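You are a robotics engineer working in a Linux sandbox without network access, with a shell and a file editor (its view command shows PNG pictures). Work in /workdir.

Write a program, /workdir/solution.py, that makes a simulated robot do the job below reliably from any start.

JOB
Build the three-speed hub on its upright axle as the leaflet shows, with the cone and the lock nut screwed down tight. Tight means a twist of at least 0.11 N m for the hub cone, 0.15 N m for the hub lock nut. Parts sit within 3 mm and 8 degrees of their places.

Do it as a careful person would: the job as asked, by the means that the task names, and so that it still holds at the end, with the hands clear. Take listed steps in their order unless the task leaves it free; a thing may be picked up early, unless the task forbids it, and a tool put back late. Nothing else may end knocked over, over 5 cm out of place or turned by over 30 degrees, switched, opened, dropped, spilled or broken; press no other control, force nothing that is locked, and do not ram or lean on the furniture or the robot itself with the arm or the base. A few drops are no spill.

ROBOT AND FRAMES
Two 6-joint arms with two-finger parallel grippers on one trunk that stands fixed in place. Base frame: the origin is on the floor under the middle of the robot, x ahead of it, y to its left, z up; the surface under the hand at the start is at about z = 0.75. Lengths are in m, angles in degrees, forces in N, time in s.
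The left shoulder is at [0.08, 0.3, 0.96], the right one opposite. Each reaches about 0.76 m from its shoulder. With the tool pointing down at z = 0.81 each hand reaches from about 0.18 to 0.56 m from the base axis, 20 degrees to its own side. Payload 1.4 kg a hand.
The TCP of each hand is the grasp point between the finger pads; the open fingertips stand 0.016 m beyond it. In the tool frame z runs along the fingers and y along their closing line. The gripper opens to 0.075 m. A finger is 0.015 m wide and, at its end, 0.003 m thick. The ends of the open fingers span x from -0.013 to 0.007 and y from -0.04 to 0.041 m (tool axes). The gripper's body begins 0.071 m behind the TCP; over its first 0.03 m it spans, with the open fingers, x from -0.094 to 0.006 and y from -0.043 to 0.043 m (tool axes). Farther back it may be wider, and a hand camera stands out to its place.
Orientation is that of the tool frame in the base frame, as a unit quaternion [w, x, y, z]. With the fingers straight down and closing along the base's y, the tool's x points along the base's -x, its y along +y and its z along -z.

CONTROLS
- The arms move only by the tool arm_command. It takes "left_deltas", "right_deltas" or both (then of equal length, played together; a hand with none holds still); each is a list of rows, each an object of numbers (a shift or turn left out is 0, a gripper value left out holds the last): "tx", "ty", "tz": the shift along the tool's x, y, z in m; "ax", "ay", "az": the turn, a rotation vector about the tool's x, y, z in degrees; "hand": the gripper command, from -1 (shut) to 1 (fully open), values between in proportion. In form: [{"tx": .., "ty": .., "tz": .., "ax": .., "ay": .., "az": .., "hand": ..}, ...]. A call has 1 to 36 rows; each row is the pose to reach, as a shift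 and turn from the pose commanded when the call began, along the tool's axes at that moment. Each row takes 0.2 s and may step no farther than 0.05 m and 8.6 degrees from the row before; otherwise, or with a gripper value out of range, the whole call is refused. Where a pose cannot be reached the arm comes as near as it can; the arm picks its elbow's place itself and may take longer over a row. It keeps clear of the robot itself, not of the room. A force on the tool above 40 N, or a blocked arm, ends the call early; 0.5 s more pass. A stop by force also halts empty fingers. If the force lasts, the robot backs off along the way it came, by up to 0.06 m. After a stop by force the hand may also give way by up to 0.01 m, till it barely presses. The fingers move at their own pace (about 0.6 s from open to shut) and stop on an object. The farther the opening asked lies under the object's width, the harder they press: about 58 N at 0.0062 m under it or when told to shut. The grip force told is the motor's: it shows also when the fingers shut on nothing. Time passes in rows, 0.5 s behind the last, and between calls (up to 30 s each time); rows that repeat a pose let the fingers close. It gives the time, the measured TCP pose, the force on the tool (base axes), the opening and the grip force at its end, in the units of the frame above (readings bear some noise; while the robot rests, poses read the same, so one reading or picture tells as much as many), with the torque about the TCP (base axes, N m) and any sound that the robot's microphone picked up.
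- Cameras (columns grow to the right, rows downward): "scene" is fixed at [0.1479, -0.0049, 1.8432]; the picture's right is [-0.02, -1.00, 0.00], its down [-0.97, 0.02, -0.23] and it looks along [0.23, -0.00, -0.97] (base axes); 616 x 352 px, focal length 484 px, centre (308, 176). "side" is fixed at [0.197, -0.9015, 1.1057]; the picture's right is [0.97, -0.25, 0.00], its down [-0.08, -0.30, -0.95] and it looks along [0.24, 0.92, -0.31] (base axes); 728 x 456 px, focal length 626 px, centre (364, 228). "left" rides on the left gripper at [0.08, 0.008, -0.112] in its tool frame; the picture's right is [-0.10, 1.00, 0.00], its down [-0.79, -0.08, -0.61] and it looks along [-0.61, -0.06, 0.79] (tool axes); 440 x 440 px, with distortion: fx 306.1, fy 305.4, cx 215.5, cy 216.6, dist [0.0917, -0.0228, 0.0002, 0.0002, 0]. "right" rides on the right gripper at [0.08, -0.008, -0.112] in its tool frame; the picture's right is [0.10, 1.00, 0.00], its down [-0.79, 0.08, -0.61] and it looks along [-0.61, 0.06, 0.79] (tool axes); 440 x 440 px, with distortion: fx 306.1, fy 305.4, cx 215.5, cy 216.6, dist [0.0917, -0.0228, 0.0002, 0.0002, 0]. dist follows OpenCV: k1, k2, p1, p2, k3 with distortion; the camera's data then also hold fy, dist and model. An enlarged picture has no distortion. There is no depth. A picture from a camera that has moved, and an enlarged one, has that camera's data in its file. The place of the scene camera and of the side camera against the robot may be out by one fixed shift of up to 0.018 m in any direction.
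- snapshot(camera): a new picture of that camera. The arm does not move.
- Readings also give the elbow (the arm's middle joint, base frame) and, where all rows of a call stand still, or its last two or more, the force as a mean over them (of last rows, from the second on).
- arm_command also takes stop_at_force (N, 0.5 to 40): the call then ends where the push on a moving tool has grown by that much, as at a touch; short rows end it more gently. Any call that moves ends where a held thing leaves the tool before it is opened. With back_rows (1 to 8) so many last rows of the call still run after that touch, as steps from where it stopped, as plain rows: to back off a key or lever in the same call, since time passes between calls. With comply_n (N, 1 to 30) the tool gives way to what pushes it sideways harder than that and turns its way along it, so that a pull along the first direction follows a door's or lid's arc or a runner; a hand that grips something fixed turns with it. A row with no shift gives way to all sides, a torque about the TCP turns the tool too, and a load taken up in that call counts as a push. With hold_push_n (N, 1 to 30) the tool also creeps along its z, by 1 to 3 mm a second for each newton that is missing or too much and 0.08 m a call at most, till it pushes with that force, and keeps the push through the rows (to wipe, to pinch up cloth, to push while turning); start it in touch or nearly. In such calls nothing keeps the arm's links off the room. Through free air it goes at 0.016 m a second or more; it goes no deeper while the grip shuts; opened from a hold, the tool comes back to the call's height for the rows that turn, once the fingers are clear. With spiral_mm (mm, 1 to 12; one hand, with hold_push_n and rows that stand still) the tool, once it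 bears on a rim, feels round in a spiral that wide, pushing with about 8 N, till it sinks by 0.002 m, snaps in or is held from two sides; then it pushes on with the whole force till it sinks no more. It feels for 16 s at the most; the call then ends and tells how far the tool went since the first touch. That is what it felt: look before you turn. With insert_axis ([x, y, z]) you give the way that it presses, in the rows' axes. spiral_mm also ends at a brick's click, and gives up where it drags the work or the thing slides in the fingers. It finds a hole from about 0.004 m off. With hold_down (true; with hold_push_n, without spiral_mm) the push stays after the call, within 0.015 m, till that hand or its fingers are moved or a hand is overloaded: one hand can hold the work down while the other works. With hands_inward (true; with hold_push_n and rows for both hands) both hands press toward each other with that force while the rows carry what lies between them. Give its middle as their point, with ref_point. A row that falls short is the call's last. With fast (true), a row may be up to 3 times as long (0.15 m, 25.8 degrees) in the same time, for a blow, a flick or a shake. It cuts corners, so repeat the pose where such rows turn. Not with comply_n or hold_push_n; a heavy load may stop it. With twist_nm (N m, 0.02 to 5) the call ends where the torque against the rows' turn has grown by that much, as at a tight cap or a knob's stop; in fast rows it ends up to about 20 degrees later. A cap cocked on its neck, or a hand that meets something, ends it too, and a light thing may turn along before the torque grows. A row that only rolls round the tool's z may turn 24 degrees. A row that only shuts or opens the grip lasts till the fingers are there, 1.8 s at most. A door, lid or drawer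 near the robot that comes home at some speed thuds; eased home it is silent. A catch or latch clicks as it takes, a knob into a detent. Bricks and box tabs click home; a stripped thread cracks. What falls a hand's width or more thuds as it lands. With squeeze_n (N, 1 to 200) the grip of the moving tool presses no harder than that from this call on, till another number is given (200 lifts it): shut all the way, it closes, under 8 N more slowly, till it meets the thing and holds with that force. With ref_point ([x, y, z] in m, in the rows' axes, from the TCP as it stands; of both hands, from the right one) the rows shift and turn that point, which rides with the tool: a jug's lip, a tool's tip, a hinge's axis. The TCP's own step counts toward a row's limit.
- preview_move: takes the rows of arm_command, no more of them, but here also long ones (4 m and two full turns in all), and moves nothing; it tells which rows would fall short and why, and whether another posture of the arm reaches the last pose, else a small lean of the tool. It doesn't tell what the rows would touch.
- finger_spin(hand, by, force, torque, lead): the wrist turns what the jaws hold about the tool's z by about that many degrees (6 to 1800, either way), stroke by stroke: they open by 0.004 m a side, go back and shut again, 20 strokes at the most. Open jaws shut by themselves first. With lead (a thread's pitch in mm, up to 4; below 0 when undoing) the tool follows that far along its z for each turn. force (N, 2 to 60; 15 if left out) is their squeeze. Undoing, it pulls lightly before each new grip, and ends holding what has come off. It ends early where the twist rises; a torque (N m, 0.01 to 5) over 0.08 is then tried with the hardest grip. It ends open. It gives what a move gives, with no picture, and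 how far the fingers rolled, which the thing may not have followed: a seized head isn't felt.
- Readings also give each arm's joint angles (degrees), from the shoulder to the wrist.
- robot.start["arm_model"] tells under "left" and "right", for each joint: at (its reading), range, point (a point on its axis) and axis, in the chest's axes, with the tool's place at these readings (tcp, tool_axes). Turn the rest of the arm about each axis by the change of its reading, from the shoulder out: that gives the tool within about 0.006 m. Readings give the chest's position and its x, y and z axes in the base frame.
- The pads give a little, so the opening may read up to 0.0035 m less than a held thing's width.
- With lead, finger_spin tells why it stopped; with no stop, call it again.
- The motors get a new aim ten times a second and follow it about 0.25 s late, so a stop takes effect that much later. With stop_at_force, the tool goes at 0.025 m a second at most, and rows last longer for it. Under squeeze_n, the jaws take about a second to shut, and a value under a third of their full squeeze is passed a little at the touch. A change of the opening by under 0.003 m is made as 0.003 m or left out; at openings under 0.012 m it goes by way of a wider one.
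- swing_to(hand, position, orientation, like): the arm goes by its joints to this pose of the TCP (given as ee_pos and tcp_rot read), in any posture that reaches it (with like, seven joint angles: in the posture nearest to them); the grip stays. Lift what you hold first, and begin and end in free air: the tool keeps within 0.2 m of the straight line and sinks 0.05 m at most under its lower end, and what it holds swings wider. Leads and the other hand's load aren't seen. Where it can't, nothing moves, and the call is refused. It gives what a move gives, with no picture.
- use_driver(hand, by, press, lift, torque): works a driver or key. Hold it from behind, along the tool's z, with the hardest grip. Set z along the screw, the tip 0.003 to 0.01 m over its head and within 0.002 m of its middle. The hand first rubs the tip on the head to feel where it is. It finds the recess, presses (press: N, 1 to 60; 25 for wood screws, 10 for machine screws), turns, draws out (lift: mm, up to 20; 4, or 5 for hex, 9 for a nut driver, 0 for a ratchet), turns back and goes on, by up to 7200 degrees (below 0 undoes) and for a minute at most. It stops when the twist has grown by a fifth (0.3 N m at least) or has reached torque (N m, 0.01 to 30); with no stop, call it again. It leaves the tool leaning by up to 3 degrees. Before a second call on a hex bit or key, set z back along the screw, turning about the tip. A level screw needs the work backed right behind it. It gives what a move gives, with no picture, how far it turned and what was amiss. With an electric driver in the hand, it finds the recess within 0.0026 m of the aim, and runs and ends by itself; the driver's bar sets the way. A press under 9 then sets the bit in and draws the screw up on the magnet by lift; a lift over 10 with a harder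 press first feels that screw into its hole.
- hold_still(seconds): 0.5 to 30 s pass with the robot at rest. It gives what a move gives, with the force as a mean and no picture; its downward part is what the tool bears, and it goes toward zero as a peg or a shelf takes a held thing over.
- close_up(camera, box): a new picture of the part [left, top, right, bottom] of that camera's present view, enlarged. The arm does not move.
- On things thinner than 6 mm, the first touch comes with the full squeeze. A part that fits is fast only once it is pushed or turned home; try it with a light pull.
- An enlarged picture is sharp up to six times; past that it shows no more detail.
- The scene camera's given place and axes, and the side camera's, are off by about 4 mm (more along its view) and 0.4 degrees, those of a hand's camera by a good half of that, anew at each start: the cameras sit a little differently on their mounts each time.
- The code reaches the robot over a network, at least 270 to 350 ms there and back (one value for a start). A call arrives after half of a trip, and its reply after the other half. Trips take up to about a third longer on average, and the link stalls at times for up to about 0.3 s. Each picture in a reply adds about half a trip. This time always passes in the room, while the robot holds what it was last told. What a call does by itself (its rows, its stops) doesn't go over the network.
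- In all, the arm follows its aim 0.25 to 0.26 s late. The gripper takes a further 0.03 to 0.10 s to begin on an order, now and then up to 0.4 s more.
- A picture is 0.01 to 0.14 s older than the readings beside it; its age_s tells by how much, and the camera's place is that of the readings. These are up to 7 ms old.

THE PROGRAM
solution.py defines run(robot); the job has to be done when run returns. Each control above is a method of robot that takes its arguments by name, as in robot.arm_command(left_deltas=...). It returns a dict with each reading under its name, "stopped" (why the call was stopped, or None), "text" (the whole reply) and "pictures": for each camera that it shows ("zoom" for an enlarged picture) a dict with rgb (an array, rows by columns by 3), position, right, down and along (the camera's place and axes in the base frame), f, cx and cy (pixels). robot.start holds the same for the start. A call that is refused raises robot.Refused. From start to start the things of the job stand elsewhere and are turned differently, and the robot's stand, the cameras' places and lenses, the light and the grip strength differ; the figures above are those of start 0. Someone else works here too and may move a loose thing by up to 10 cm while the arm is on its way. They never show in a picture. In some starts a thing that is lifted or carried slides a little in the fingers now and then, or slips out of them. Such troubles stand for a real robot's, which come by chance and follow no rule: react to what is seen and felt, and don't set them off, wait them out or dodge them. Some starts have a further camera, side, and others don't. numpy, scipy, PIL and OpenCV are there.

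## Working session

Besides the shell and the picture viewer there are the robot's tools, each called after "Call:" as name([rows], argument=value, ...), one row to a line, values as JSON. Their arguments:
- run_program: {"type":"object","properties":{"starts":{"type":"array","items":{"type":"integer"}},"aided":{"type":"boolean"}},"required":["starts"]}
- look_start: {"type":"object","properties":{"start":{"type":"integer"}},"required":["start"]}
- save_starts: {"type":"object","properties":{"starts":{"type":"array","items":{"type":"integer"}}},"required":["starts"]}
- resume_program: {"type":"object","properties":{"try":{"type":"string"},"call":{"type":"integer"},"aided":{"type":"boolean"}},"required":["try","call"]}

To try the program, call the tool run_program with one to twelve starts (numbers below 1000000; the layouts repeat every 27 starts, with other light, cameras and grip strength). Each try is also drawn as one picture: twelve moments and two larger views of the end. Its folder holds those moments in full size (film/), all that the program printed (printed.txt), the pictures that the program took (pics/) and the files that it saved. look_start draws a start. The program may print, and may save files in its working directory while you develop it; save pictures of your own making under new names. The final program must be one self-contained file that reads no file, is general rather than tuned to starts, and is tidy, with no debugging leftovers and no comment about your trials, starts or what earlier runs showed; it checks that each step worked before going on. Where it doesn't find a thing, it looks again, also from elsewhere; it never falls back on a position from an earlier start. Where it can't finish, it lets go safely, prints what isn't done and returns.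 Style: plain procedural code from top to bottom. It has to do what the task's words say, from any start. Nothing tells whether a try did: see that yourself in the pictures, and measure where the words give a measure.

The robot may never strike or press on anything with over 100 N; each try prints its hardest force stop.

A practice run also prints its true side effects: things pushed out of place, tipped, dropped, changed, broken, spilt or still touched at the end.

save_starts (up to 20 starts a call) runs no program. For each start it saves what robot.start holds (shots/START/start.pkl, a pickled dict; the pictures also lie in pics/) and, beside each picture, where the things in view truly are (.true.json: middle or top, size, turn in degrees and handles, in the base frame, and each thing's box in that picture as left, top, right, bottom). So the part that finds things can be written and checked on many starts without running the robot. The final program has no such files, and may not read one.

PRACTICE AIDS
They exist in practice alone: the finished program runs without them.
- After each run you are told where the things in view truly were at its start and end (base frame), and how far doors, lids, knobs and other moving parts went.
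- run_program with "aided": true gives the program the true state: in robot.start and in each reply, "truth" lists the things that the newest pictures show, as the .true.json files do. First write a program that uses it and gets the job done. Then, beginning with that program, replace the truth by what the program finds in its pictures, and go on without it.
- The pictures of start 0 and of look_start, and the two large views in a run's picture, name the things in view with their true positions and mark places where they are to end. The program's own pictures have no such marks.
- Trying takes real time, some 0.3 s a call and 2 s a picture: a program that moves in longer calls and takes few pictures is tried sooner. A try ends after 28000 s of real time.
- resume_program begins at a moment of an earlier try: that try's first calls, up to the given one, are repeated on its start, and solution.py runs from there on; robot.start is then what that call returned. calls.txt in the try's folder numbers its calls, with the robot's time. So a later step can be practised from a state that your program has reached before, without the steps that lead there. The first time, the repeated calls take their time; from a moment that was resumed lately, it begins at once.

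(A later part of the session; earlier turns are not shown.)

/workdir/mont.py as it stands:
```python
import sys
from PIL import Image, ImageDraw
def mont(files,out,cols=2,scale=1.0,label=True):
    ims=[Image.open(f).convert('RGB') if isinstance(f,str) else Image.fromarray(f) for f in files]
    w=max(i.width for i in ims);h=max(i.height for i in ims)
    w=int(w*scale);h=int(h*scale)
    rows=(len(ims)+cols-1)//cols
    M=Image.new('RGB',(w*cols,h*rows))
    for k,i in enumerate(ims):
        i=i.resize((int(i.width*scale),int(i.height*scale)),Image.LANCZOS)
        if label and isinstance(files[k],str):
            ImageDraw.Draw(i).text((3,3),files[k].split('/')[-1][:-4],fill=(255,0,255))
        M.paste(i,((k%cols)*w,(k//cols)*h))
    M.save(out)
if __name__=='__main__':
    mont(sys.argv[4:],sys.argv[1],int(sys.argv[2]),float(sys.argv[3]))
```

View /tmp/m.png

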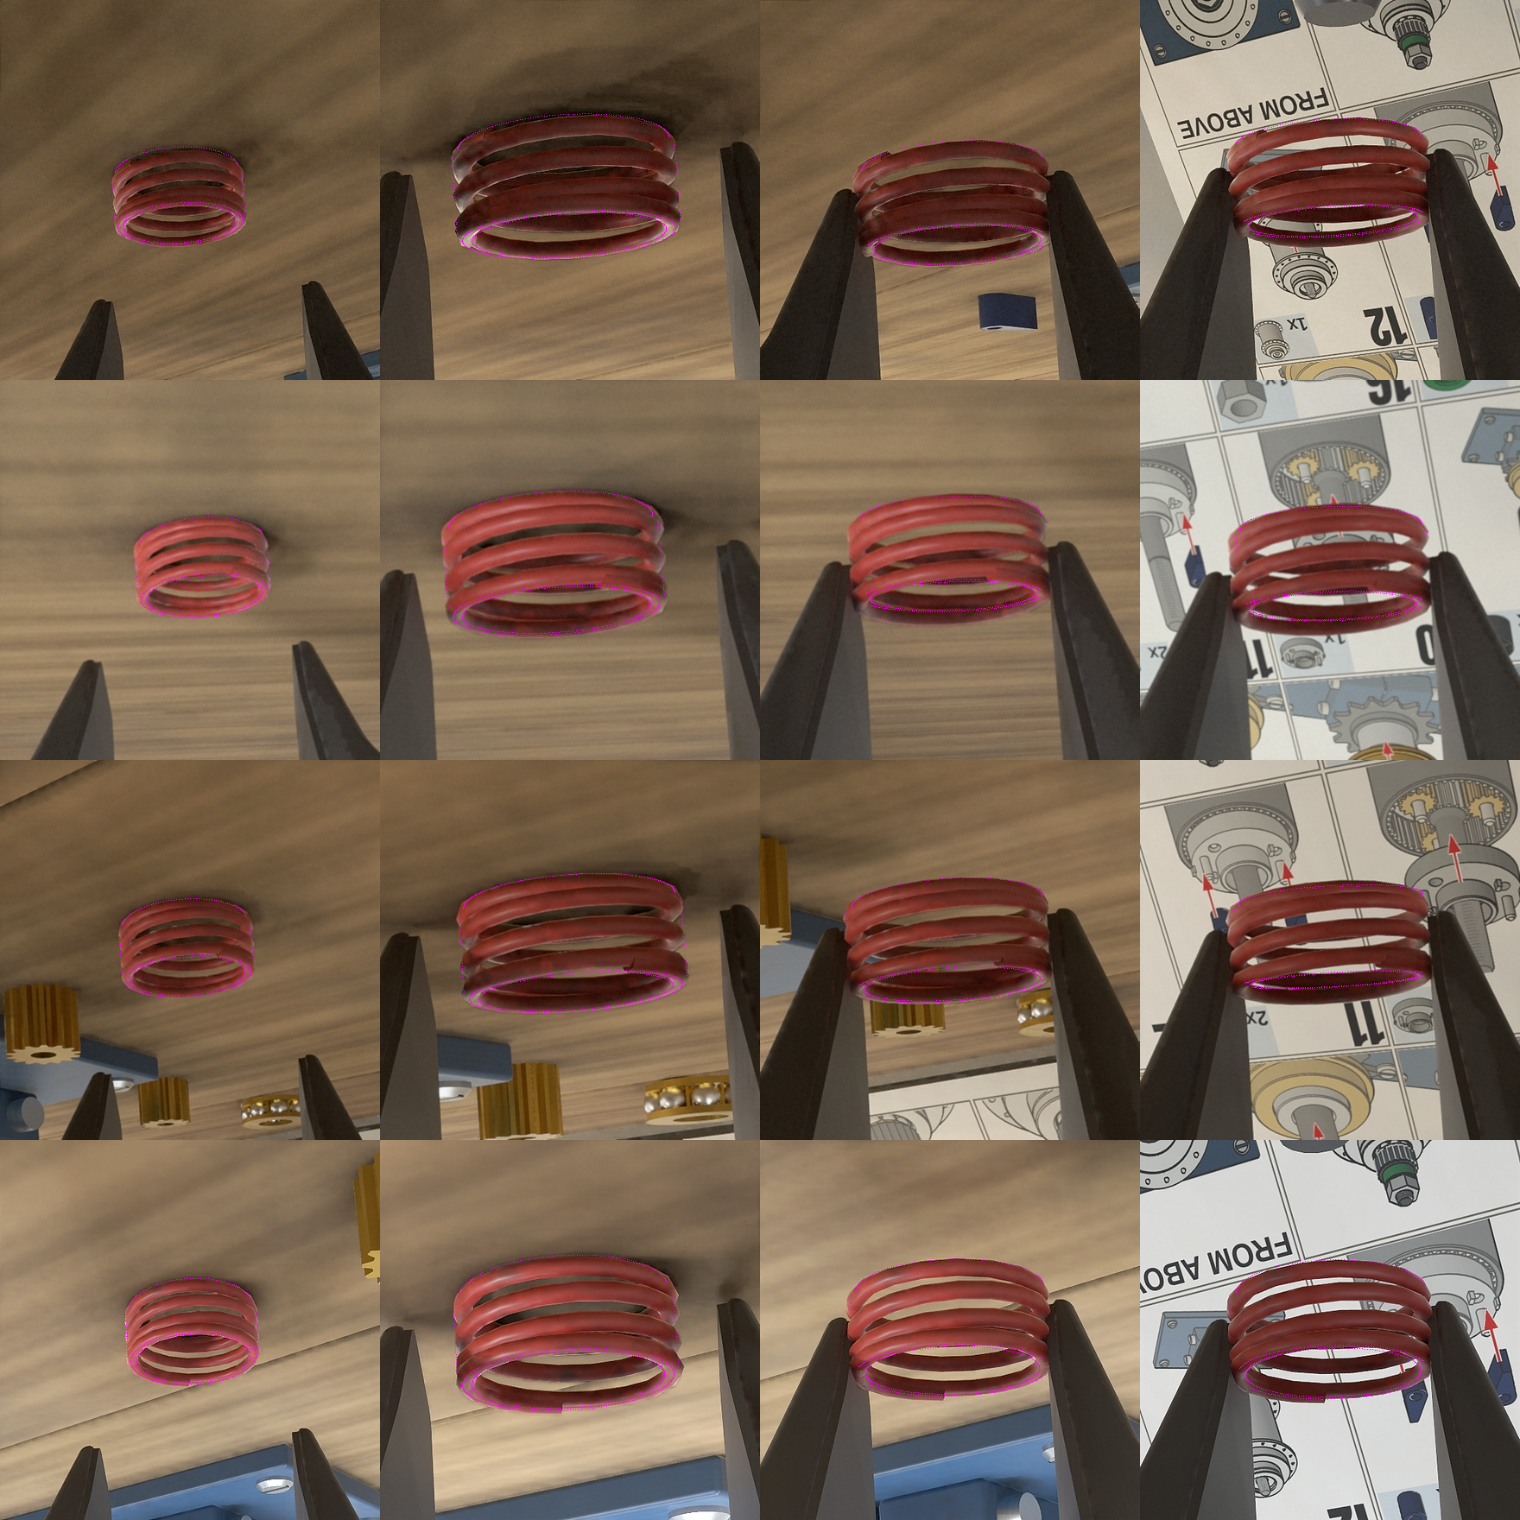

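```bash
cd /workdir && grep -E "^(42[7-9]|43[0-9]|44[0-9]|45[0-9]) " runs/030_start18/log.txt | cut -c1-170 | head -14;  sed -n '/^4[34][0-9] /p' runs/030_start18/calls.txt | tr '\n' ';'; cat src/g_search.py | sed -n 150,279p
```

```text
427 644 steer [-2. 5.2 1.8] [0.7 2.2 1.6] [0.8 2.1 -0.5] [1. 1.8 -0.5] [1. 1.8 -0.5 0.6 -0.2 0.5]
429 644 measure [0.8 -1.1 -0.2 2. -0.2 0. -0.5 -7.2 -5. 0.5 -0.3 -0.2] [0.82 0.28 0.03 0.71]
429 644 line up [2.83 4.49 0.66 -1.38 -0.01 -0.01]
433 655 steer [2.4 4. 0.2] [1.7 3.5 -0.4] [1.7 3.2 -0.6] [1.3 2.2 -0.5] [1.3 2.2 -0.5 0.8 -0.4 0.9]
435 655 measure [-0.4 -0.9 0. 0. -0.1 0. 1.6 -6.2 -6. 0.6 -0.4 -0.2] [0.83 0.33 0.05 0.64]
435 655 line up [-0.22 2.51 0.57 0.75 -0.31 -0.]
435 655 lower 87.3
436 660 wiggle 3.0 94.57 [8.7, -10.9, 1.3]
437 663 wiggle 4.5 94.67 [10.1, -11.4, 0.2]
438 666 wiggle 6.0 94.05 [11.7, -12.4, -0.3]
439 669 wiggle 7.5 90.89 [13.4, -13.1, -1.6]
439 669 lower 87.3
441 672 adrift left True [-1.2 0.39 -1.9 -0.08 0.39 0.]
448 684 scan left [290. 300. 1000.] 24 [225. -385. 895. 595.] [array([793., 74., 750.])] 1559
430 647.7 s arm_command;431 650.2 s arm_command;432 652.7 s arm_command;433 655.2 s arm_command;434 655.5 s close_up;435 656.1 s close_up;436 659.5 s arm_command;437 662.6 s arm_command;438 665.6 s arm_command;439 668.8 s arm_command;440 670.8 s arm_command;441 672.5 s arm_command;442 673.5 s swing_to;443 676.3 s arm_command;444 677.4 s swing_to;445 680.5 s arm_command;446 681.6 s swing_to;447 683.6 s arm_command;448 683.9 s snapshot;449 684.6 s close_up;    pixels, near = to_pixels(view, local), (local[..., 2] > 50) & (np.linalg.norm(local, axis=2) < 700)
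    plain = (apart < 0.11) & (np.linalg.norm((tints(view)[..., :2] - view.arm.grey - WOOD) * (1.5, 1), axis=2) < 0.22)
    plain &= grown(cv2.erode(np.uint8(apart > 0.16), np.ones((2, 2))), 3) == 0
    return (near & (sample(np.float32(image & ~gripper), pixels) > 0.9) for image in (plain, np.ones_like(plain)))


def odd_patches(job, view, apart, gripper):
    """The places and widths of patches on the table that are neither wood nor anything known, the largest first."""
    rows, columns = np.indices(apart.shape)
    odd = (apart > 0.16) & ~known_pixels(job, view, 5) & within_table(job, on_level(view, np.dstack([columns, rows]), TABLE))
    odd = cv2.morphologyEx(cv2.morphologyEx(odd.astype(np.uint8), cv2.MORPH_OPEN, np.ones((2, 2))), cv2.MORPH_CLOSE, np.ones((5, 5)))
    count, labels, stats, _ = cv2.connectedComponentsWithStats(odd)
    cut = grown(gripper, 2) > 0
    cut[:3] = cut[:, :3] = cut[:, -3:] = True
    patches = []
    for k in 1 + np.argsort(-stats[1:count, cv2.CC_STAT_AREA]):
        place = on_level(view, stats[k, :2] + stats[k, 2:4] / 2, TABLE + 8)
        scale = apply(inverse(view.eye), place)[2] / view.f
        area, width = stats[k, cv2.CC_STAT_AREA] * scale ** 2, stats[k, 2:4].max() * scale
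        if area > max(45, 0.1 * width ** 2) and width < 190 and np.linalg.norm(place - view.eye[:3, 3]) < 580 and not cut[labels == k].any():
            patches.append((place, width))
    return patches


def middle_of(part):
    return apply(part.pose, (part.kind.middle, 0, 0))


def name_patch(job, arm, place, width):
    """Enlarges a patch and notes the parts in it. Tells whether there were any."""
    view, count = close_up(arm, place, 1.3 * width + 25), len(job.parts)
    while (part := identify(job, view)) is not None and part.score > 0.44:
        rivals = [other for other in job.parts if not other.fitted
                  and np.linalg.norm((middle_of(other) - middle_of(part))[:2]) < 0.7 * (other.kind.radius + part.kind.radius)]
        if any(other.score >= part.score for other in rivals):
            break
        job.parts = [other for other in job.parts if all(other is not rival for rival in rivals)] + [part]
        note("FOUND", part.kind.name, middle_of(part)[:2], heading(part.pose[:, 0]), part.score)
    return len(job.parts) > count


def lookouts(arm):
    """Poses high above the table from which the arm can look over it."""
    poses = [tool_pose(arm.points[0] * (1, 1, 0) + reach * toward(yaw) + (0, 0, 1000), yaw, pitch) for reach in range(170, 471, 60)
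             for yaw in arm.outward * np.arange(-75, 61, 15) for pitch in (-12, 0, 12, 24)]
    return [T for T in poses if 170 < T[0, 3] < 530 and arm.outward * T[1, 3] > 0 and reaches(arm, T, 5)]


def in_sight(arm, T, cells, screens):
    """Which cells the camera sees from near by and past the shut fingers and the screens, with the tool at T."""
    eye = T @ arm.mount
    local = apply(inverse(eye), cells)
    across, down = np.abs(local[:, 0]) / np.maximum(local[:, 2], 1), local[:, 1] / np.maximum(local[:, 2], 1)
    seen = (np.linalg.norm(local, axis=1) < 530) & (across < 0.62) & (down > -0.62) & (down < np.minimum(0.3, 1.3 * across - 0.24))
    seen[seen] = ~covered(screens, cells[seen], eye[:3, 3])
    return seen


def tall_things(job):
    solids = [apply(job.stand, prism(10, 0, AXLE_TIP)), apply(job.stand, box((-22, 22), (-26, 26), (0, 20)))]
    solids += [apply(part.pose, prism(part.kind.radius, 0, part.kind.height)) for part in job.parts if part.pose[2, 3] + part.kind.height > TABLE + 20]
    return tuple(convex(corners) for corners in solids) + job.leaflet


def taken_cells(job):
    """The cells under and close round the stand, the leaflet and the parts already found."""
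    taken = (np.abs(apply(inverse(job.stand), CELLS)[..., :2]) < (42, 62)).all(2)
    for solid in job.leaflet:
        taken |= distance_to(solid, CELLS.reshape(-1, 3) + 5 * UP).reshape(taken.shape) < 8
    for part in job.parts:
        taken |= np.linalg.norm((CELLS - middle_of(part))[..., :2], axis=2) < part.kind.radius + 7
    return taken


def go_to_lookout(job, weights, least):
    """Moves the arm that can see most of the weighted cells for the shortest way. Returns it, or None if none sees enough."""
    cells, weights, screens = CELLS[weights > 0], weights[weights > 0], tall_things(job)
    stride, options = 1 + len(cells) // 1200, []
    for arm in job.arms:
        other = other_arm(job, arm)
        for T in arm.lookouts:
            gain = stride * weights[::stride] @ in_sight(arm, T, cells[::stride], screens)
            way = np.linalg.norm(difference(T, arm.aim) * (1, 1, 1, 4, 4, 4))
            if gain > least and way > 50:
                options.append((gain / (600 + way + np.linalg.norm(difference(parking_pose(other), other.aim)[:3])), arm, T))
    for _, arm, T in sorted(options, key=lambda option: -option[0]):
        if clearance(job, T, gripper_solids(0), job.fixed_points) > 15:
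            make_room(job, arm, T)
            if arm.opening:
                set_fingers(arm, 0, squeeze_n=200)
            if plan_route(job, arm, arm.aim, T):
                travel(job, arm, T)
                return arm
    return None


def missing(job):
    return [kind for kind in KINDS if sum(part.kind is kind for part in job.parts) < sum(other is kind for other in ORDER)]


def search(job, near=None, mapping=False):
    """Looks over the table, or the part of it near a point, for parts not yet found; with mapping, also for its edges."""
    area = (np.abs(CELLS[..., 1] - job.stand[1, 3]) < 500) & (CELLS[..., 0] < 770)
    area &= True if near is None else np.linalg.norm(CELLS[..., :2] - near[:2], axis=2) < 135
    wood, looked, tries, puzzles = np.zeros_like(area), np.zeros_like(area), np.zeros(area.shape), []
    for _ in range(30 if near is None else 6):
        unknown = area & ~wood & ~taken_cells(job) & (within_table(job, CELLS) | (mapping & ~looked))
        unknown = cv2.morphologyEx(unknown.astype(np.uint8), cv2.MORPH_OPEN, np.ones((2, 2))) > 0
        if not missing(job):
            unknown &= mapping & ~looked
        arm = go_to_lookout(job, unknown * 0.3 ** tries, 2 if missing(job) else 400)
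        if arm is None:
            break
        view = snapshot(arm)
        apart, gripper = against_wood(view)[1], silhouette(view, gripper_solids(arm.width, 2.5)[:-1], inverse(arm.mount)) > 0
        bare, shown = wood_cells(view, apart, gripper)
        wood, looked = wood | bare, looked | shown
        tries += in_sight(arm, arm.aim, CELLS.reshape(-1, 3), tall_things(job)).reshape(area.shape)
        if mapping:
            map_room(job, wood, looked)
        note("scan", job, view, wood, looked, unknown)
        done = []
        while missing(job):
            patches = [(place, width) for place, width in odd_patches(job, view, apart, gripper)
                       if sum(np.linalg.norm(place - other) < 15 for other in puzzles + 2 * done) < 2]
            if not patches:
                break
            done.append(patches[0][0])
            if not name_patch(job, arm, *patches[0]):
                puzzles.append(patches[0][0])
```

```bash
cd /workdir && awk '/CHECKPOINT 13/{f=1} /Trouble/{if(f)exit} f' runs/030_start12/log.txt | grep -v -E "preview|scan|identify" | cut -c1-170 | sed -n '9,62p' | grep -v " steer "
```

```text
990 1411 adrift right False [-8.91 -1.46 -7.71 -0.25 2.28 -0.14]
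993 1421 hand right hub shell 0.68 [0.09 0.05 -0.1 -0.05 0. 0.]
995 1421 measure [-0.1 -0.1 -0.1 -0.1 0.1 -0. -1.8 0.3 -0.3 0.2 0.3 -0.1] [0.68 0. 0.62 0.75]
995 1421 line up [8.09 3.92 4.29 1.79 -2. -0.03]
1001 1430 measure [-0. 0. -0. 0. 0. 0. -1.7 1.3 0.1 0.2 0.1 -0.1] [0.66 0. 0.63 0.78]
1001 1430 line up [0.42 -0.15 1.2 -0.07 -0. 0.]
1003 1434 lower 155.9 [-0.1 -0.2 158.8 0.5] [-0.4 -0.3 155. -9.1]
1005 1437 lower 116 [-1. -1.8 120.5 -1.1] [-1.1 -1.9 116.5 -1.7]
1007 1437 measure [0. -0. 0. -0. -0. -0. -1.8 1.5 -0. 0.2 0.1 -0.2 -0.2 -0.3 0.1 -0.2 -0. 0.1] [0.68 0. 0. 0.71 0. 0.74]
1007 1437 line up [2.5 1.64 -4.2 -0.04 -0.1 0.]
1013 1447 measure [0. 0. 0. 0. -0. -0. -2.2 1.6 0.3 0.2 -0. -0.1 -0. -0.2 0. 0. -0.2 2.] [0.68 0. 0. 0.69 0. 0.71]
1013 1447 line up [0.18 -0.55 -0.56 -0.19 0.1 -0.]
1017 1453 lower 104 [0.1 -0. 110.8 -1.6] [0. -0.4 105.9 -2.2] [-0.2 -0.2 105.6 -2.5] [0.4 0.1 104.2 -0.3]
1019 1453 measure [0. 0. -0. 0. -0. -0. -2.3 1.6 0.6 -0. 0.1 0.1 0.3 -0.3 -0.1 0.1 -0.1 2.9] [0.68 0. 0. 0.66 0. 0.69]
1019 1453 line up [0.06 -0.99 -9.28 -0.19 0.1 -0.]
1025 1463 measure [-4.4 -1. 0.1 -0.7 3.1 -0. -1.7 1.2 0.9 -0.2 0. -0.1 0.5 -0.1 0. 0. 0. 1.5] [0.66 0. 0. 0.65 0. 0.79]
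1025 1463 line up [1.95 0.31 2.46 0.79 -3. -0.04]
1031 1475 measure [-0. 0. 0. 0. -0. -0. -1.8 1.7 0.7 0.2 0.4 -0. -0.1 -0.8 -0. 0. 0. -0.8] [0.68 0. 0. 0.67 0. 0.83]
1031 1475 line up [2.16 -0.38 2.36 0.43 -0.44 -0.]
1036 1483 measure [-0. -0. -0. 0. 0. -0. -2.4 1.8 0.6 0.1 0.2 -0. 0.1 -0.4 -0. -0. 0.1 -1.4] [0.67 0. 0. 0.64 0. 0.84]
1036 1483 line up [1.62 0.02 -0.97 0.35 -0.47 -0.]
1039 1486 measure [-0. 0. 0. 0. -0. -0. -2. 1.4 0.7 0.1 0. 0.2 0.1 -0.2 -0.2 0. -0.1 -0.3] [0.67 0. 0. 0.66 0. 0.84]
1039 1486 line up [0.99 0.9 -1.09 0.34 -0.47 -0.]
1044 1493 lower 87 [1. 0.9 93.6 -0.5] [1.9 1.9 93.2 -1.] [2. 1.8 93.4 0.5] [2. 1.4 94. 3.5] [2. 1.7 93.5 1.2]
1045 1496 wiggle 3.0 93.72 [-0.8, -0.6, -3.7]
1046 1499 wiggle 4.5 93.31 [3.0, 3.3, 2.0]
1047 1502 wiggle 6.0 93.16 [3.1, 2.6, 0.8]
1048 1506 wiggle 7.5 93.18 [4.6, 4.6, 0.0]
1050 1507 hand right hub shell 0.65 [-1.08 -0.27 0.08 -0.13 0.72 0.]
1052 1507 measure [-0.1 -0. -0.1 -0.1 0.1 -0. -1. 0.8 0.7 -0.1 0.1 -0.1 0.2 -0.3 0. 0. 0. -0.3] [0.66 0. 0. 0.68 0. 0.86]
1052 1507 line up [2.65 2.51 1.12 -0.58 -0.63 0.]
1058 1518 measure [0. -0. -0. -0. 0. -0. -2.2 1.8 0.9 0.2 -0.1 0.2 -0.1 0. -0.2 -0.1 -0.1 -0.7] [0.66 0. 0. 0.65 0. 0.9]
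1058 1518 line up [0.17 -0.38 -1.32 0.09 0.08 0.]
1063 1525 lower 87 [-0.4 -0.4 93.5 -1.2] [0.9 1.9 93. 1.] [1.4 1.3 93.6 -0.4] [1.4 1.6 93.4 1.1] [1.5 1.2 93.6 1.5]
1064 1528 wiggle 3.0 93.58 [-0.7, 0.2, -0.6]
1065 1531 wiggle 4.5 93.53 [3.9, 2.5, 1.6]
1066 1534 wiggle 6.0 93.72 [3.1, 2.7, 1.7]
1067 1537 wiggle 7.5 93.53 [4.2, 3.8, 1.1]
1069 1538 hand right hub shell 0.67 [-1.12 -0.32 0.05 -0.19 0.77 0.]
1071 1538 measure [-0.1 -0.1 -0. -0.1 0.1 -0. -0.8 0.4 0.8 -0.1 0. -0.1 0.2 -0.1 0. 0. 0. 0.8] [0.67 0. 0. 0.67 0. 0.89]
1071 1538 line up [0.68 1.64 2.04 -0.54 -0.2 0.]
1077 1550 measure [-0.1 -0. 0. -0. 0.1 -0. -2.4 1.7 0.4 0.1 0. -0. 0.1 -0.2 0. -0. 0.1 -0.4] [0.66 0. 0. 0.65 0. 0.88]
1077 1550 line up [2.56 0.09 2.33 0.38 -0.44 -0.]
1083 1561 measure [-0. -0. 0. -0. 0. -0. -2.4 1.7 0.4 0.1 -0.1 -0. 0.1 -0.1 0. -0.1 0. -0.3] [0.66 0. 0. 0.66 0. 0.88]
1083 1561 line up [0.88 1.21 0.87 0.25 -0.38 -0.]
```

```bash
cd /workdir && python3 mont.py /tmp/m.png 2 0.9 runs/030_start12/n1019_measure.jpg runs/030_start12/n1025_measure.jpg runs/030_start12/n1058_measure.jpg runs/030_start12/$(ls runs/030_start12 | grep measure | awk -F'[n_]' '$2>1190' | head -1); grep -E "^(1019|102[0-5]) " runs/030_start12/log.txt | grep steer | cut -c1-170; awk '/hub shell does not go/{f=1} /CHECKPOINT 14/{if(f)exit} f' runs/030_start12/log.txt | grep -E "WAY|lower|wiggle|line up" | cut -c1-170
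```

```text
1023 1463 steer [0.9 0.3 2.6] [0. 0.4 -2.1] [-3. -2.4 -11.1] [-2.2 -1.1 2.9] [-2.2 -1.1 2.9 0.1 0.1 -0.]
1155 1678 lower -3 [-0.4 -0.2 28.1 -1.3] [0.5 0.8 20.3 -0.6] [0.5 0.1 12.7 -1.7] [-0.7 0.5 6.1 -2.2] [1.4 2.5 3. 1.1] [7.7 6.8 2.5 3.1] [11. 9.8 2. 3.5]
1170 1696 WAY hub shell left 30 310 4.0 -8.58 1.8
1192 1730 line up [10.9 -2.87 -14.32 -1.14 -2.14 0.02]
1196 1738 line up [-1.06 0.14 -1.79 0.14 -0.03 -0.]
1199 1742 lower 155.9 [-0.3 0. 161.4 -1.3] [-0.8 0.8 158.4 -0.5] [-0.5 -0. 156. -2.1]
1202 1746 lower 116 [-1.1 -0.3 120.2 -1.] [-1.5 0.3 116.7 -2.3] [-1.2 0.2 115.1 -1.5]
1204 1746 line up [-0.09 -0.95 -3.05 0.06 -0.11 0.]
1208 1752 line up [0.67 0.42 0.49 0.19 0.23 0.]
1211 1757 lower 104 [-0.6 0.3 107.7 -0.4] [-0.5 0. 105.2 -1.1] [-0.1 0.4 103.9 -0.8]
1213 1757 line up [1.01 0.66 -9.07 0.3 0.24 -0.]
1218 1765 line up [-0.66 0.56 0.16 0.33 0.36 0.]
1222 1770 line up [0.47 1.3 0.76 0.31 0.24 -0.]
1228 1781 line up [-1.63 1.15 -2.17 0.37 0.48 0.]
1231 1784 line up [-0.15 1.95 0.88 0.32 0.36 0.]
1234 1788 line up [-0.07 1.76 1.01 0.24 0.37 0.]
1237 1792 line up [0.66 0.46 1.16 0.22 0.38 0.]
1240 1796 lower 87 [-0.3 -0.6 91. -3.1] [0.4 -0.5 89.7 -0.1] [-1.1 -0.2 85.6 -1.3]
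1245 1802 lower 42.5 [0.4 0.4 77.3 -1.5] [0.2 -0.8 66.5 -0.9] [0.6 -0.4 57.4 -2.2] [1.2 -0.1 47.7 -1.7] [0.8 -0.7 41.7 -1.5]
```

View /tmp/m.png

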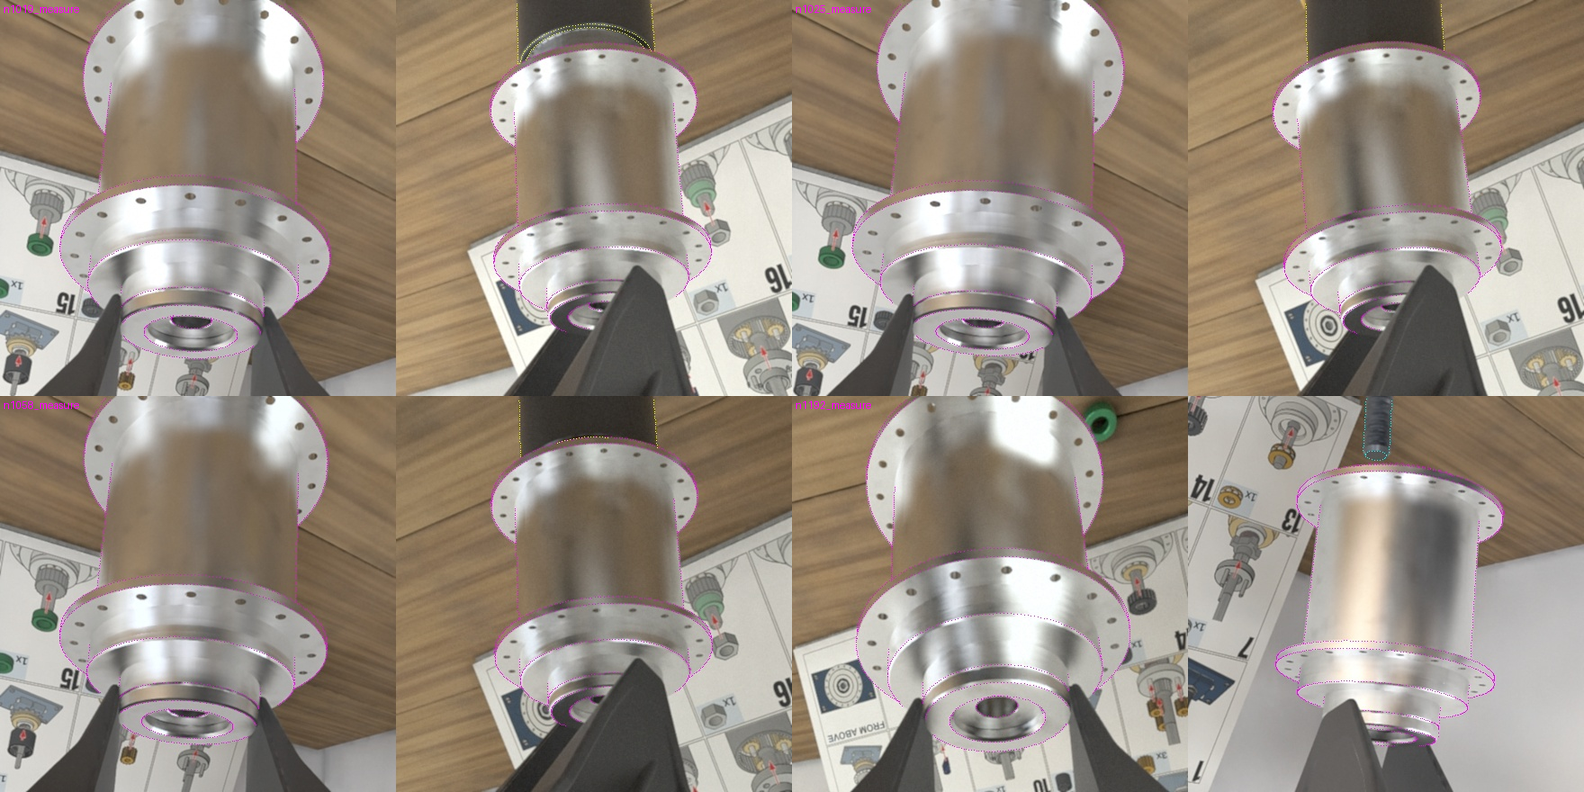

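```bash
cd /workdir && for s in 11 20 18 19; do echo == $s; awk '/CHECKPOINT 2 /{f=1} /CHECKPOINT 3 /{exit} f' runs/030_start$s/log.txt | grep -v -E "preview|scan|identify" | grep -B5 -m2 Trouble | cut -c1-170; done
```

```text
== 11
250 347 look left brass ball ring 0.67 [0.68 0.99 -1. 0.23 0.1 -0.]
251 349 steer [1.7 1.1 -7.6] [1. 1.1 0.7] [1. 1.1 0.7 -0.1 -0.2 -0.3]
255 353 steer [-0.2 0.7 -2.1] [-1. -0.1 -0.7] [-1.3 -0. -1.1] [0. -0.1 1.3 -0. 0.2 -0.1]
256 353 look left brass ball ring 0.55 [0.63 -0.08 -0.25 0.15 -0.2 0.]
257 355 width 53.8 53.8
Trouble: the brass ball ring was missed by the fingers.
--
275 384 steer [-0.1 -0.4 -0.5] [-2.1 2.3 -1.5] [-1.9 1.5 -1.4] [-0.7 -0.3 -0.6 -0.1 0. -0.2]
276 384 look left brass ball ring 0.58 [0.36 1.64 0.23 0.1 0.18 0.]
279 387 steer [-0.4 1.4 -0.4] [1.4 -0.2 1.5] [1.6 -0.5 1.9] [0.7 -0.1 0.5 -0.2 -0.6 -0.2]
280 387 look left brass ball ring 0.58 [0.08 0.21 -0.01 0.24 0.17 -0.]
281 390 width 53.8 54.3
Trouble: the brass ball ring was missed by the fingers.
== 20
218 306 steer [0.1 -0.7 -7.6] [0.3 0. 1.] [0.3 0. 1. 0. -0.1 0.3]
219 308 steer [0.1 0.8 -0.2] [0.1 0.8 -0.2 0. -0. 0.3]
220 308 look left brass ball ring 0.57 [-0.38 -1.73 0.05 0.06 -0. -0.]
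221 310 width 47.9 52.8
   [call 222 arm_command] stopped=stopped in row 4 (left hand): the held thing left the tool; the commanded pose is now the measured one ['stopped in row 4 (left hand): t
Trouble: the brass ball ring slipped out of the fingers.
--
234 331 look left brass ball ring 0.63 [0.8 -0.74 0.16 -0.01 -0.19 0.]
235 332 steer [3.6 -0.6 -3.9] [-0.1 -0.7 0.] [-0.1 -0.7 0. 0.1 -0.3 0.2]
239 337 steer [-1.9 0.9 -2.3] [-2.1 -1.7 -1.] [1.1 -0.6 1.1] [1.2 0.2 1. 0.2 0. 0.2]
240 337 look left brass ball ring 0.56 [-0.09 -0.02 0.21 0.03 -0.08 0.]
241 340 width 53.8 52.9
Trouble: the brass ball ring was missed by the fingers.
== 18
260 393 steer [-0.6 -0.6 0.4] [0. 0.1 -0.2] [0. 0.1 -0.2 0.3 0.3 -0.1]
262 393 measure [0. -0. -0. -0. 0. 0. 1.6 0.7 -0.9 -0.1 -0.4 0.7 0.1 -0. -0. 0. 0. -0.] [0.57 0.64 0.49 0.68 0. 0.65]
262 393 line up [0.13 -0.01 -0.36 0.3 0.24 0.]
268 400 lower 49.4 [0.7 0.4 55.5 2.1] [0.2 -0.6 53.9 1.1] [0.2 -0.8 53.7 2.1] [0.5 -1. 52.8 4.1] [1.3 -1.8 51.2 4.9] [1.5 -1.5 51.1 4.4]
270 402 hand left brass ball ring 0.22 [-2.52 0.76 0.87 2.4 1.89 -0.]
Trouble: the brass ball ring does not sit right in the fingers.
== 19
268 384 steer [1.7 -0.7 2.3] [-0. 0.1 -1.] [-0. 0.1 -1. -0. -0.2 -0.]
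270 384 measure [-0.1 0.2 0. 0.1 -0.1 -0. -0.7 2. -0.8 -0.4 -0.7 -0.3 -0.3 0.1 0. -0. -0. -0.] [0.47 0.46 0.54 0.53 0.26 0.61]
270 384 line up [0.28 -0.34 -0.99 -0.09 -0.09 0.]
276 392 lower 49.4 [0.8 -0.2 56.5 1.7] [0.8 -0.6 56.7 2.9] [0.8 -0.4 53.7 1.1] [1.6 -1.1 53.4 2.4] [2.2 -0.6 52.8 2.] [3.1 -1.4 52.1 2.7]
278 394 hand left brass ball ring 0.56 [-5.03 3.46 0.38 3.03 6.24 -0.18]
Trouble: the brass ball ring does not sit right in the fingers.
```

```bash
cd /workdir && for d in runs/030_start*; do echo -n "${d##*start}:$(grep -c 'lower 49.4' <(awk '/CHECKPOINT 2 /{f=1} /CHECKPOINT 3 /{exit} f' $d/log.txt)) "; done; echo; for s in 14 21; do echo == $s; grep -v -E "preview|scan|identify" runs/030_start$s/log.txt | grep -B12 -A7 -m1 "not on the hub" | cut -c1-190; done
```

```text
11:4 12:2 13:1 14:1 15:2 16:5 17:2 18:2 19:3 20:1 21:1 37:1 
== 14
465 622 measure [-0. -0. 0. -0.1 0. -0. 1.6 0.3 -0. -0.5 1.8 -0.4 -0. 0. 0. 0. -0. 0.] [0.74 0.57 0.7 0.33 0.81 0.73]
465 622 line up [0.24 0.26 -1.08 0.25 -0.23 -0.]
471 630 lower 94 [0. -0.2 99.4 0.9] [0.3 -0.6 97.5 1.6] [0.6 -1. 97.1 3.3] [0.6 -0.6 96.8 5.7] [0.5 -0.8 96.6 6.4] [1.5 0.2 96.1 9.7]
472 632 wiggle 3.0 96.23 [-2.8, 1.8, 5.8]
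473 636 wiggle 4.5 81.93 [-4.8, 2.2, -0.6]
473 636 lower 94
473 636 lower 81.93
478 644 anchor left stand 0.84 [0.4 0.43 -0.68 0.06 0.14 0.05]
479 644 hub planet gear [-13.94 5.73 78.24 0.47 24.3] [-0.95 1.3 -0.01] [0.44 0.82]
480 644 hub planet gear [-13.21 5.28 80.06 0.08 25.18] [0.12 -0.08 -0.08] [0.4 0.81]
481 644 hub planet gear [-13.7 4.6 80.07 0.1 24.07] [0.16 -0.11 -0.12] [0.44 0.8]
482 644 hub planet gear [-13.98 5.61 78.34 0.16 17.09] [-0.88 1.4 -0.11] [0.4 0.81]
Trouble: the planet gear is not on the hub.
489 659 anchor right stand 0.84 [-0.7 1.12 -0.31 -0.12 0.08 0.1]
492 663 anchor left stand 0.83 [-0.37 -0.72 -0.88 0.09 0.13 -0.11]
493 663 hub planet gear [-13.94 4.51 79.3 0.09 160.41] [0.21 -0.18 -0.21] [0.45 0.81]
494 663 hub planet gear [-13.06 4.45 78.29 0.45 147.05] [0.05 0.21 -0.18] [0.7 0.83]
495 663 hub planet gear [-13.91 4.55 79.33 0.56 134.82] [0.15 -0.15 -0.15] [0.45 0.83]
496 663 hub planet gear [-13.06 4.45 78.29 0.52 121.39] [0.11 0.28 -0.18] [0.7 0.82]
CHECKPOINT 7 call 496 t 663.1
== 21
463 649 lower 94 [-0.8 0. 99.4 0.9] [0.1 0.3 98. 2.1] [0.3 0.6 97.6 4.8] [0.3 0.5 97.5 7.9] [0.4 0.4 97.2 9.4]
464 652 wiggle 3.0 97.05 [-0.7, 0.9, 9.5]
465 656 wiggle 4.5 96.74 [-3.7, 0.4, 8.6]
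466 659 wiggle 6.0 96.33 [-1.5, 0.8, 7.9]
467 662 wiggle 7.5 85.58 [-3.7, 3.2, 1.0]
467 662 lower 94
468 663 lower 84.58 [0. 0.4 85.1 2.1]
473 670 anchor left stand 0.79 [0.45 0.21 -0.89 0.09 0.1 0.02]
474 670 hub planet gear [-13.24 4.35 77.88 0.75 -43.87] [-0.67 1.23 0.08] [0.41 0.84]
475 670 hub planet gear [-13.2 4.37 80.94 0.39 -39.89] [0.1 -0.03 -0.15] [0.43 0.77]
476 670 hub planet gear [-13.18 4.4 80.87 0.46 -39.18] [0.12 -0.09 -0.28] [0.42 0.79]
477 670 hub planet gear [-13.25 4.42 77.81 0.57 -49.44] [-0.68 1.26 0.02] [0.4 0.83]
Trouble: the planet gear is not on the hub.
484 685 anchor right stand 0.82 [-0.84 0.48 -0.33 -0.19 0.08 0.03]
487 690 anchor left stand 0.79 [-0.35 -1.23 -0.34 0.11 0.11 -0.16]
488 690 hub planet gear [-13.32 4.3 80.61 0.84 173.04] [0.22 -0.16 -0.1] [0.42 0.78]
489 690 hub planet gear [-12.49 3.85 77.74 0.38 159.43] [0.08 0.14 -0.21] [0.49 0.84]
490 690 hub planet gear [-12.53 3.61 77.74 0.53 153.89] [0.2 0.29 -0.36] [0.65 0.84]
491 690 hub planet gear [-13.17 4.34 80.91 0.26 165.7] [0.17 -0.14 0.] [0.43 0.8]
492 690 hub planet gear [-12.59 3.66 77.75 0.48 154.34] [0.15 0.3 -0.35] [0.65 0.84]
```

```bash
cd /workdir && grep -h "hub planet gear" runs/030*/log.txt runs/027*/log.txt | sed 's/.*\] \[\([0-9.]*\) [0-9.]*\]$/\1/' | awk '{h[int($1*20)/20]++} END{for(k in h) print k,h[k]}' | sort -n | tr '\n' ';'; echo; grep -h "hub planet gear" runs/030*/log.txt | awk '{gsub(/[\[\]]/,""); print $8, $(NF-1)}' | awk '$2>0.55{h[int($1*2)/2]++} END{for(k in h) print k,h[k]}' | sort -n | tr '\n' ';';  python3 mont.py /tmp/m.png 4 0.9 runs/030_start14/n0479_hub.jpg runs/030_start14/n0480_hub.jpg runs/030_start14/n0493_hub.jpg runs/030_start14/n0494_hub.jpg runs/030_start21/n0474_hub.jpg runs/030_start21/n0475_hub.jpg runs/030_start21/n0490_hub.jpg runs/030_start21/n0491_hub.jpg
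```

```text
0.4 12;0.45 7;0.5 3;0.55 4;0.6 17;0.65 40;0.7 33;0.75 1;
77.5 2;78 3;78.5 1;79 16;79.5 28;80 8;
```

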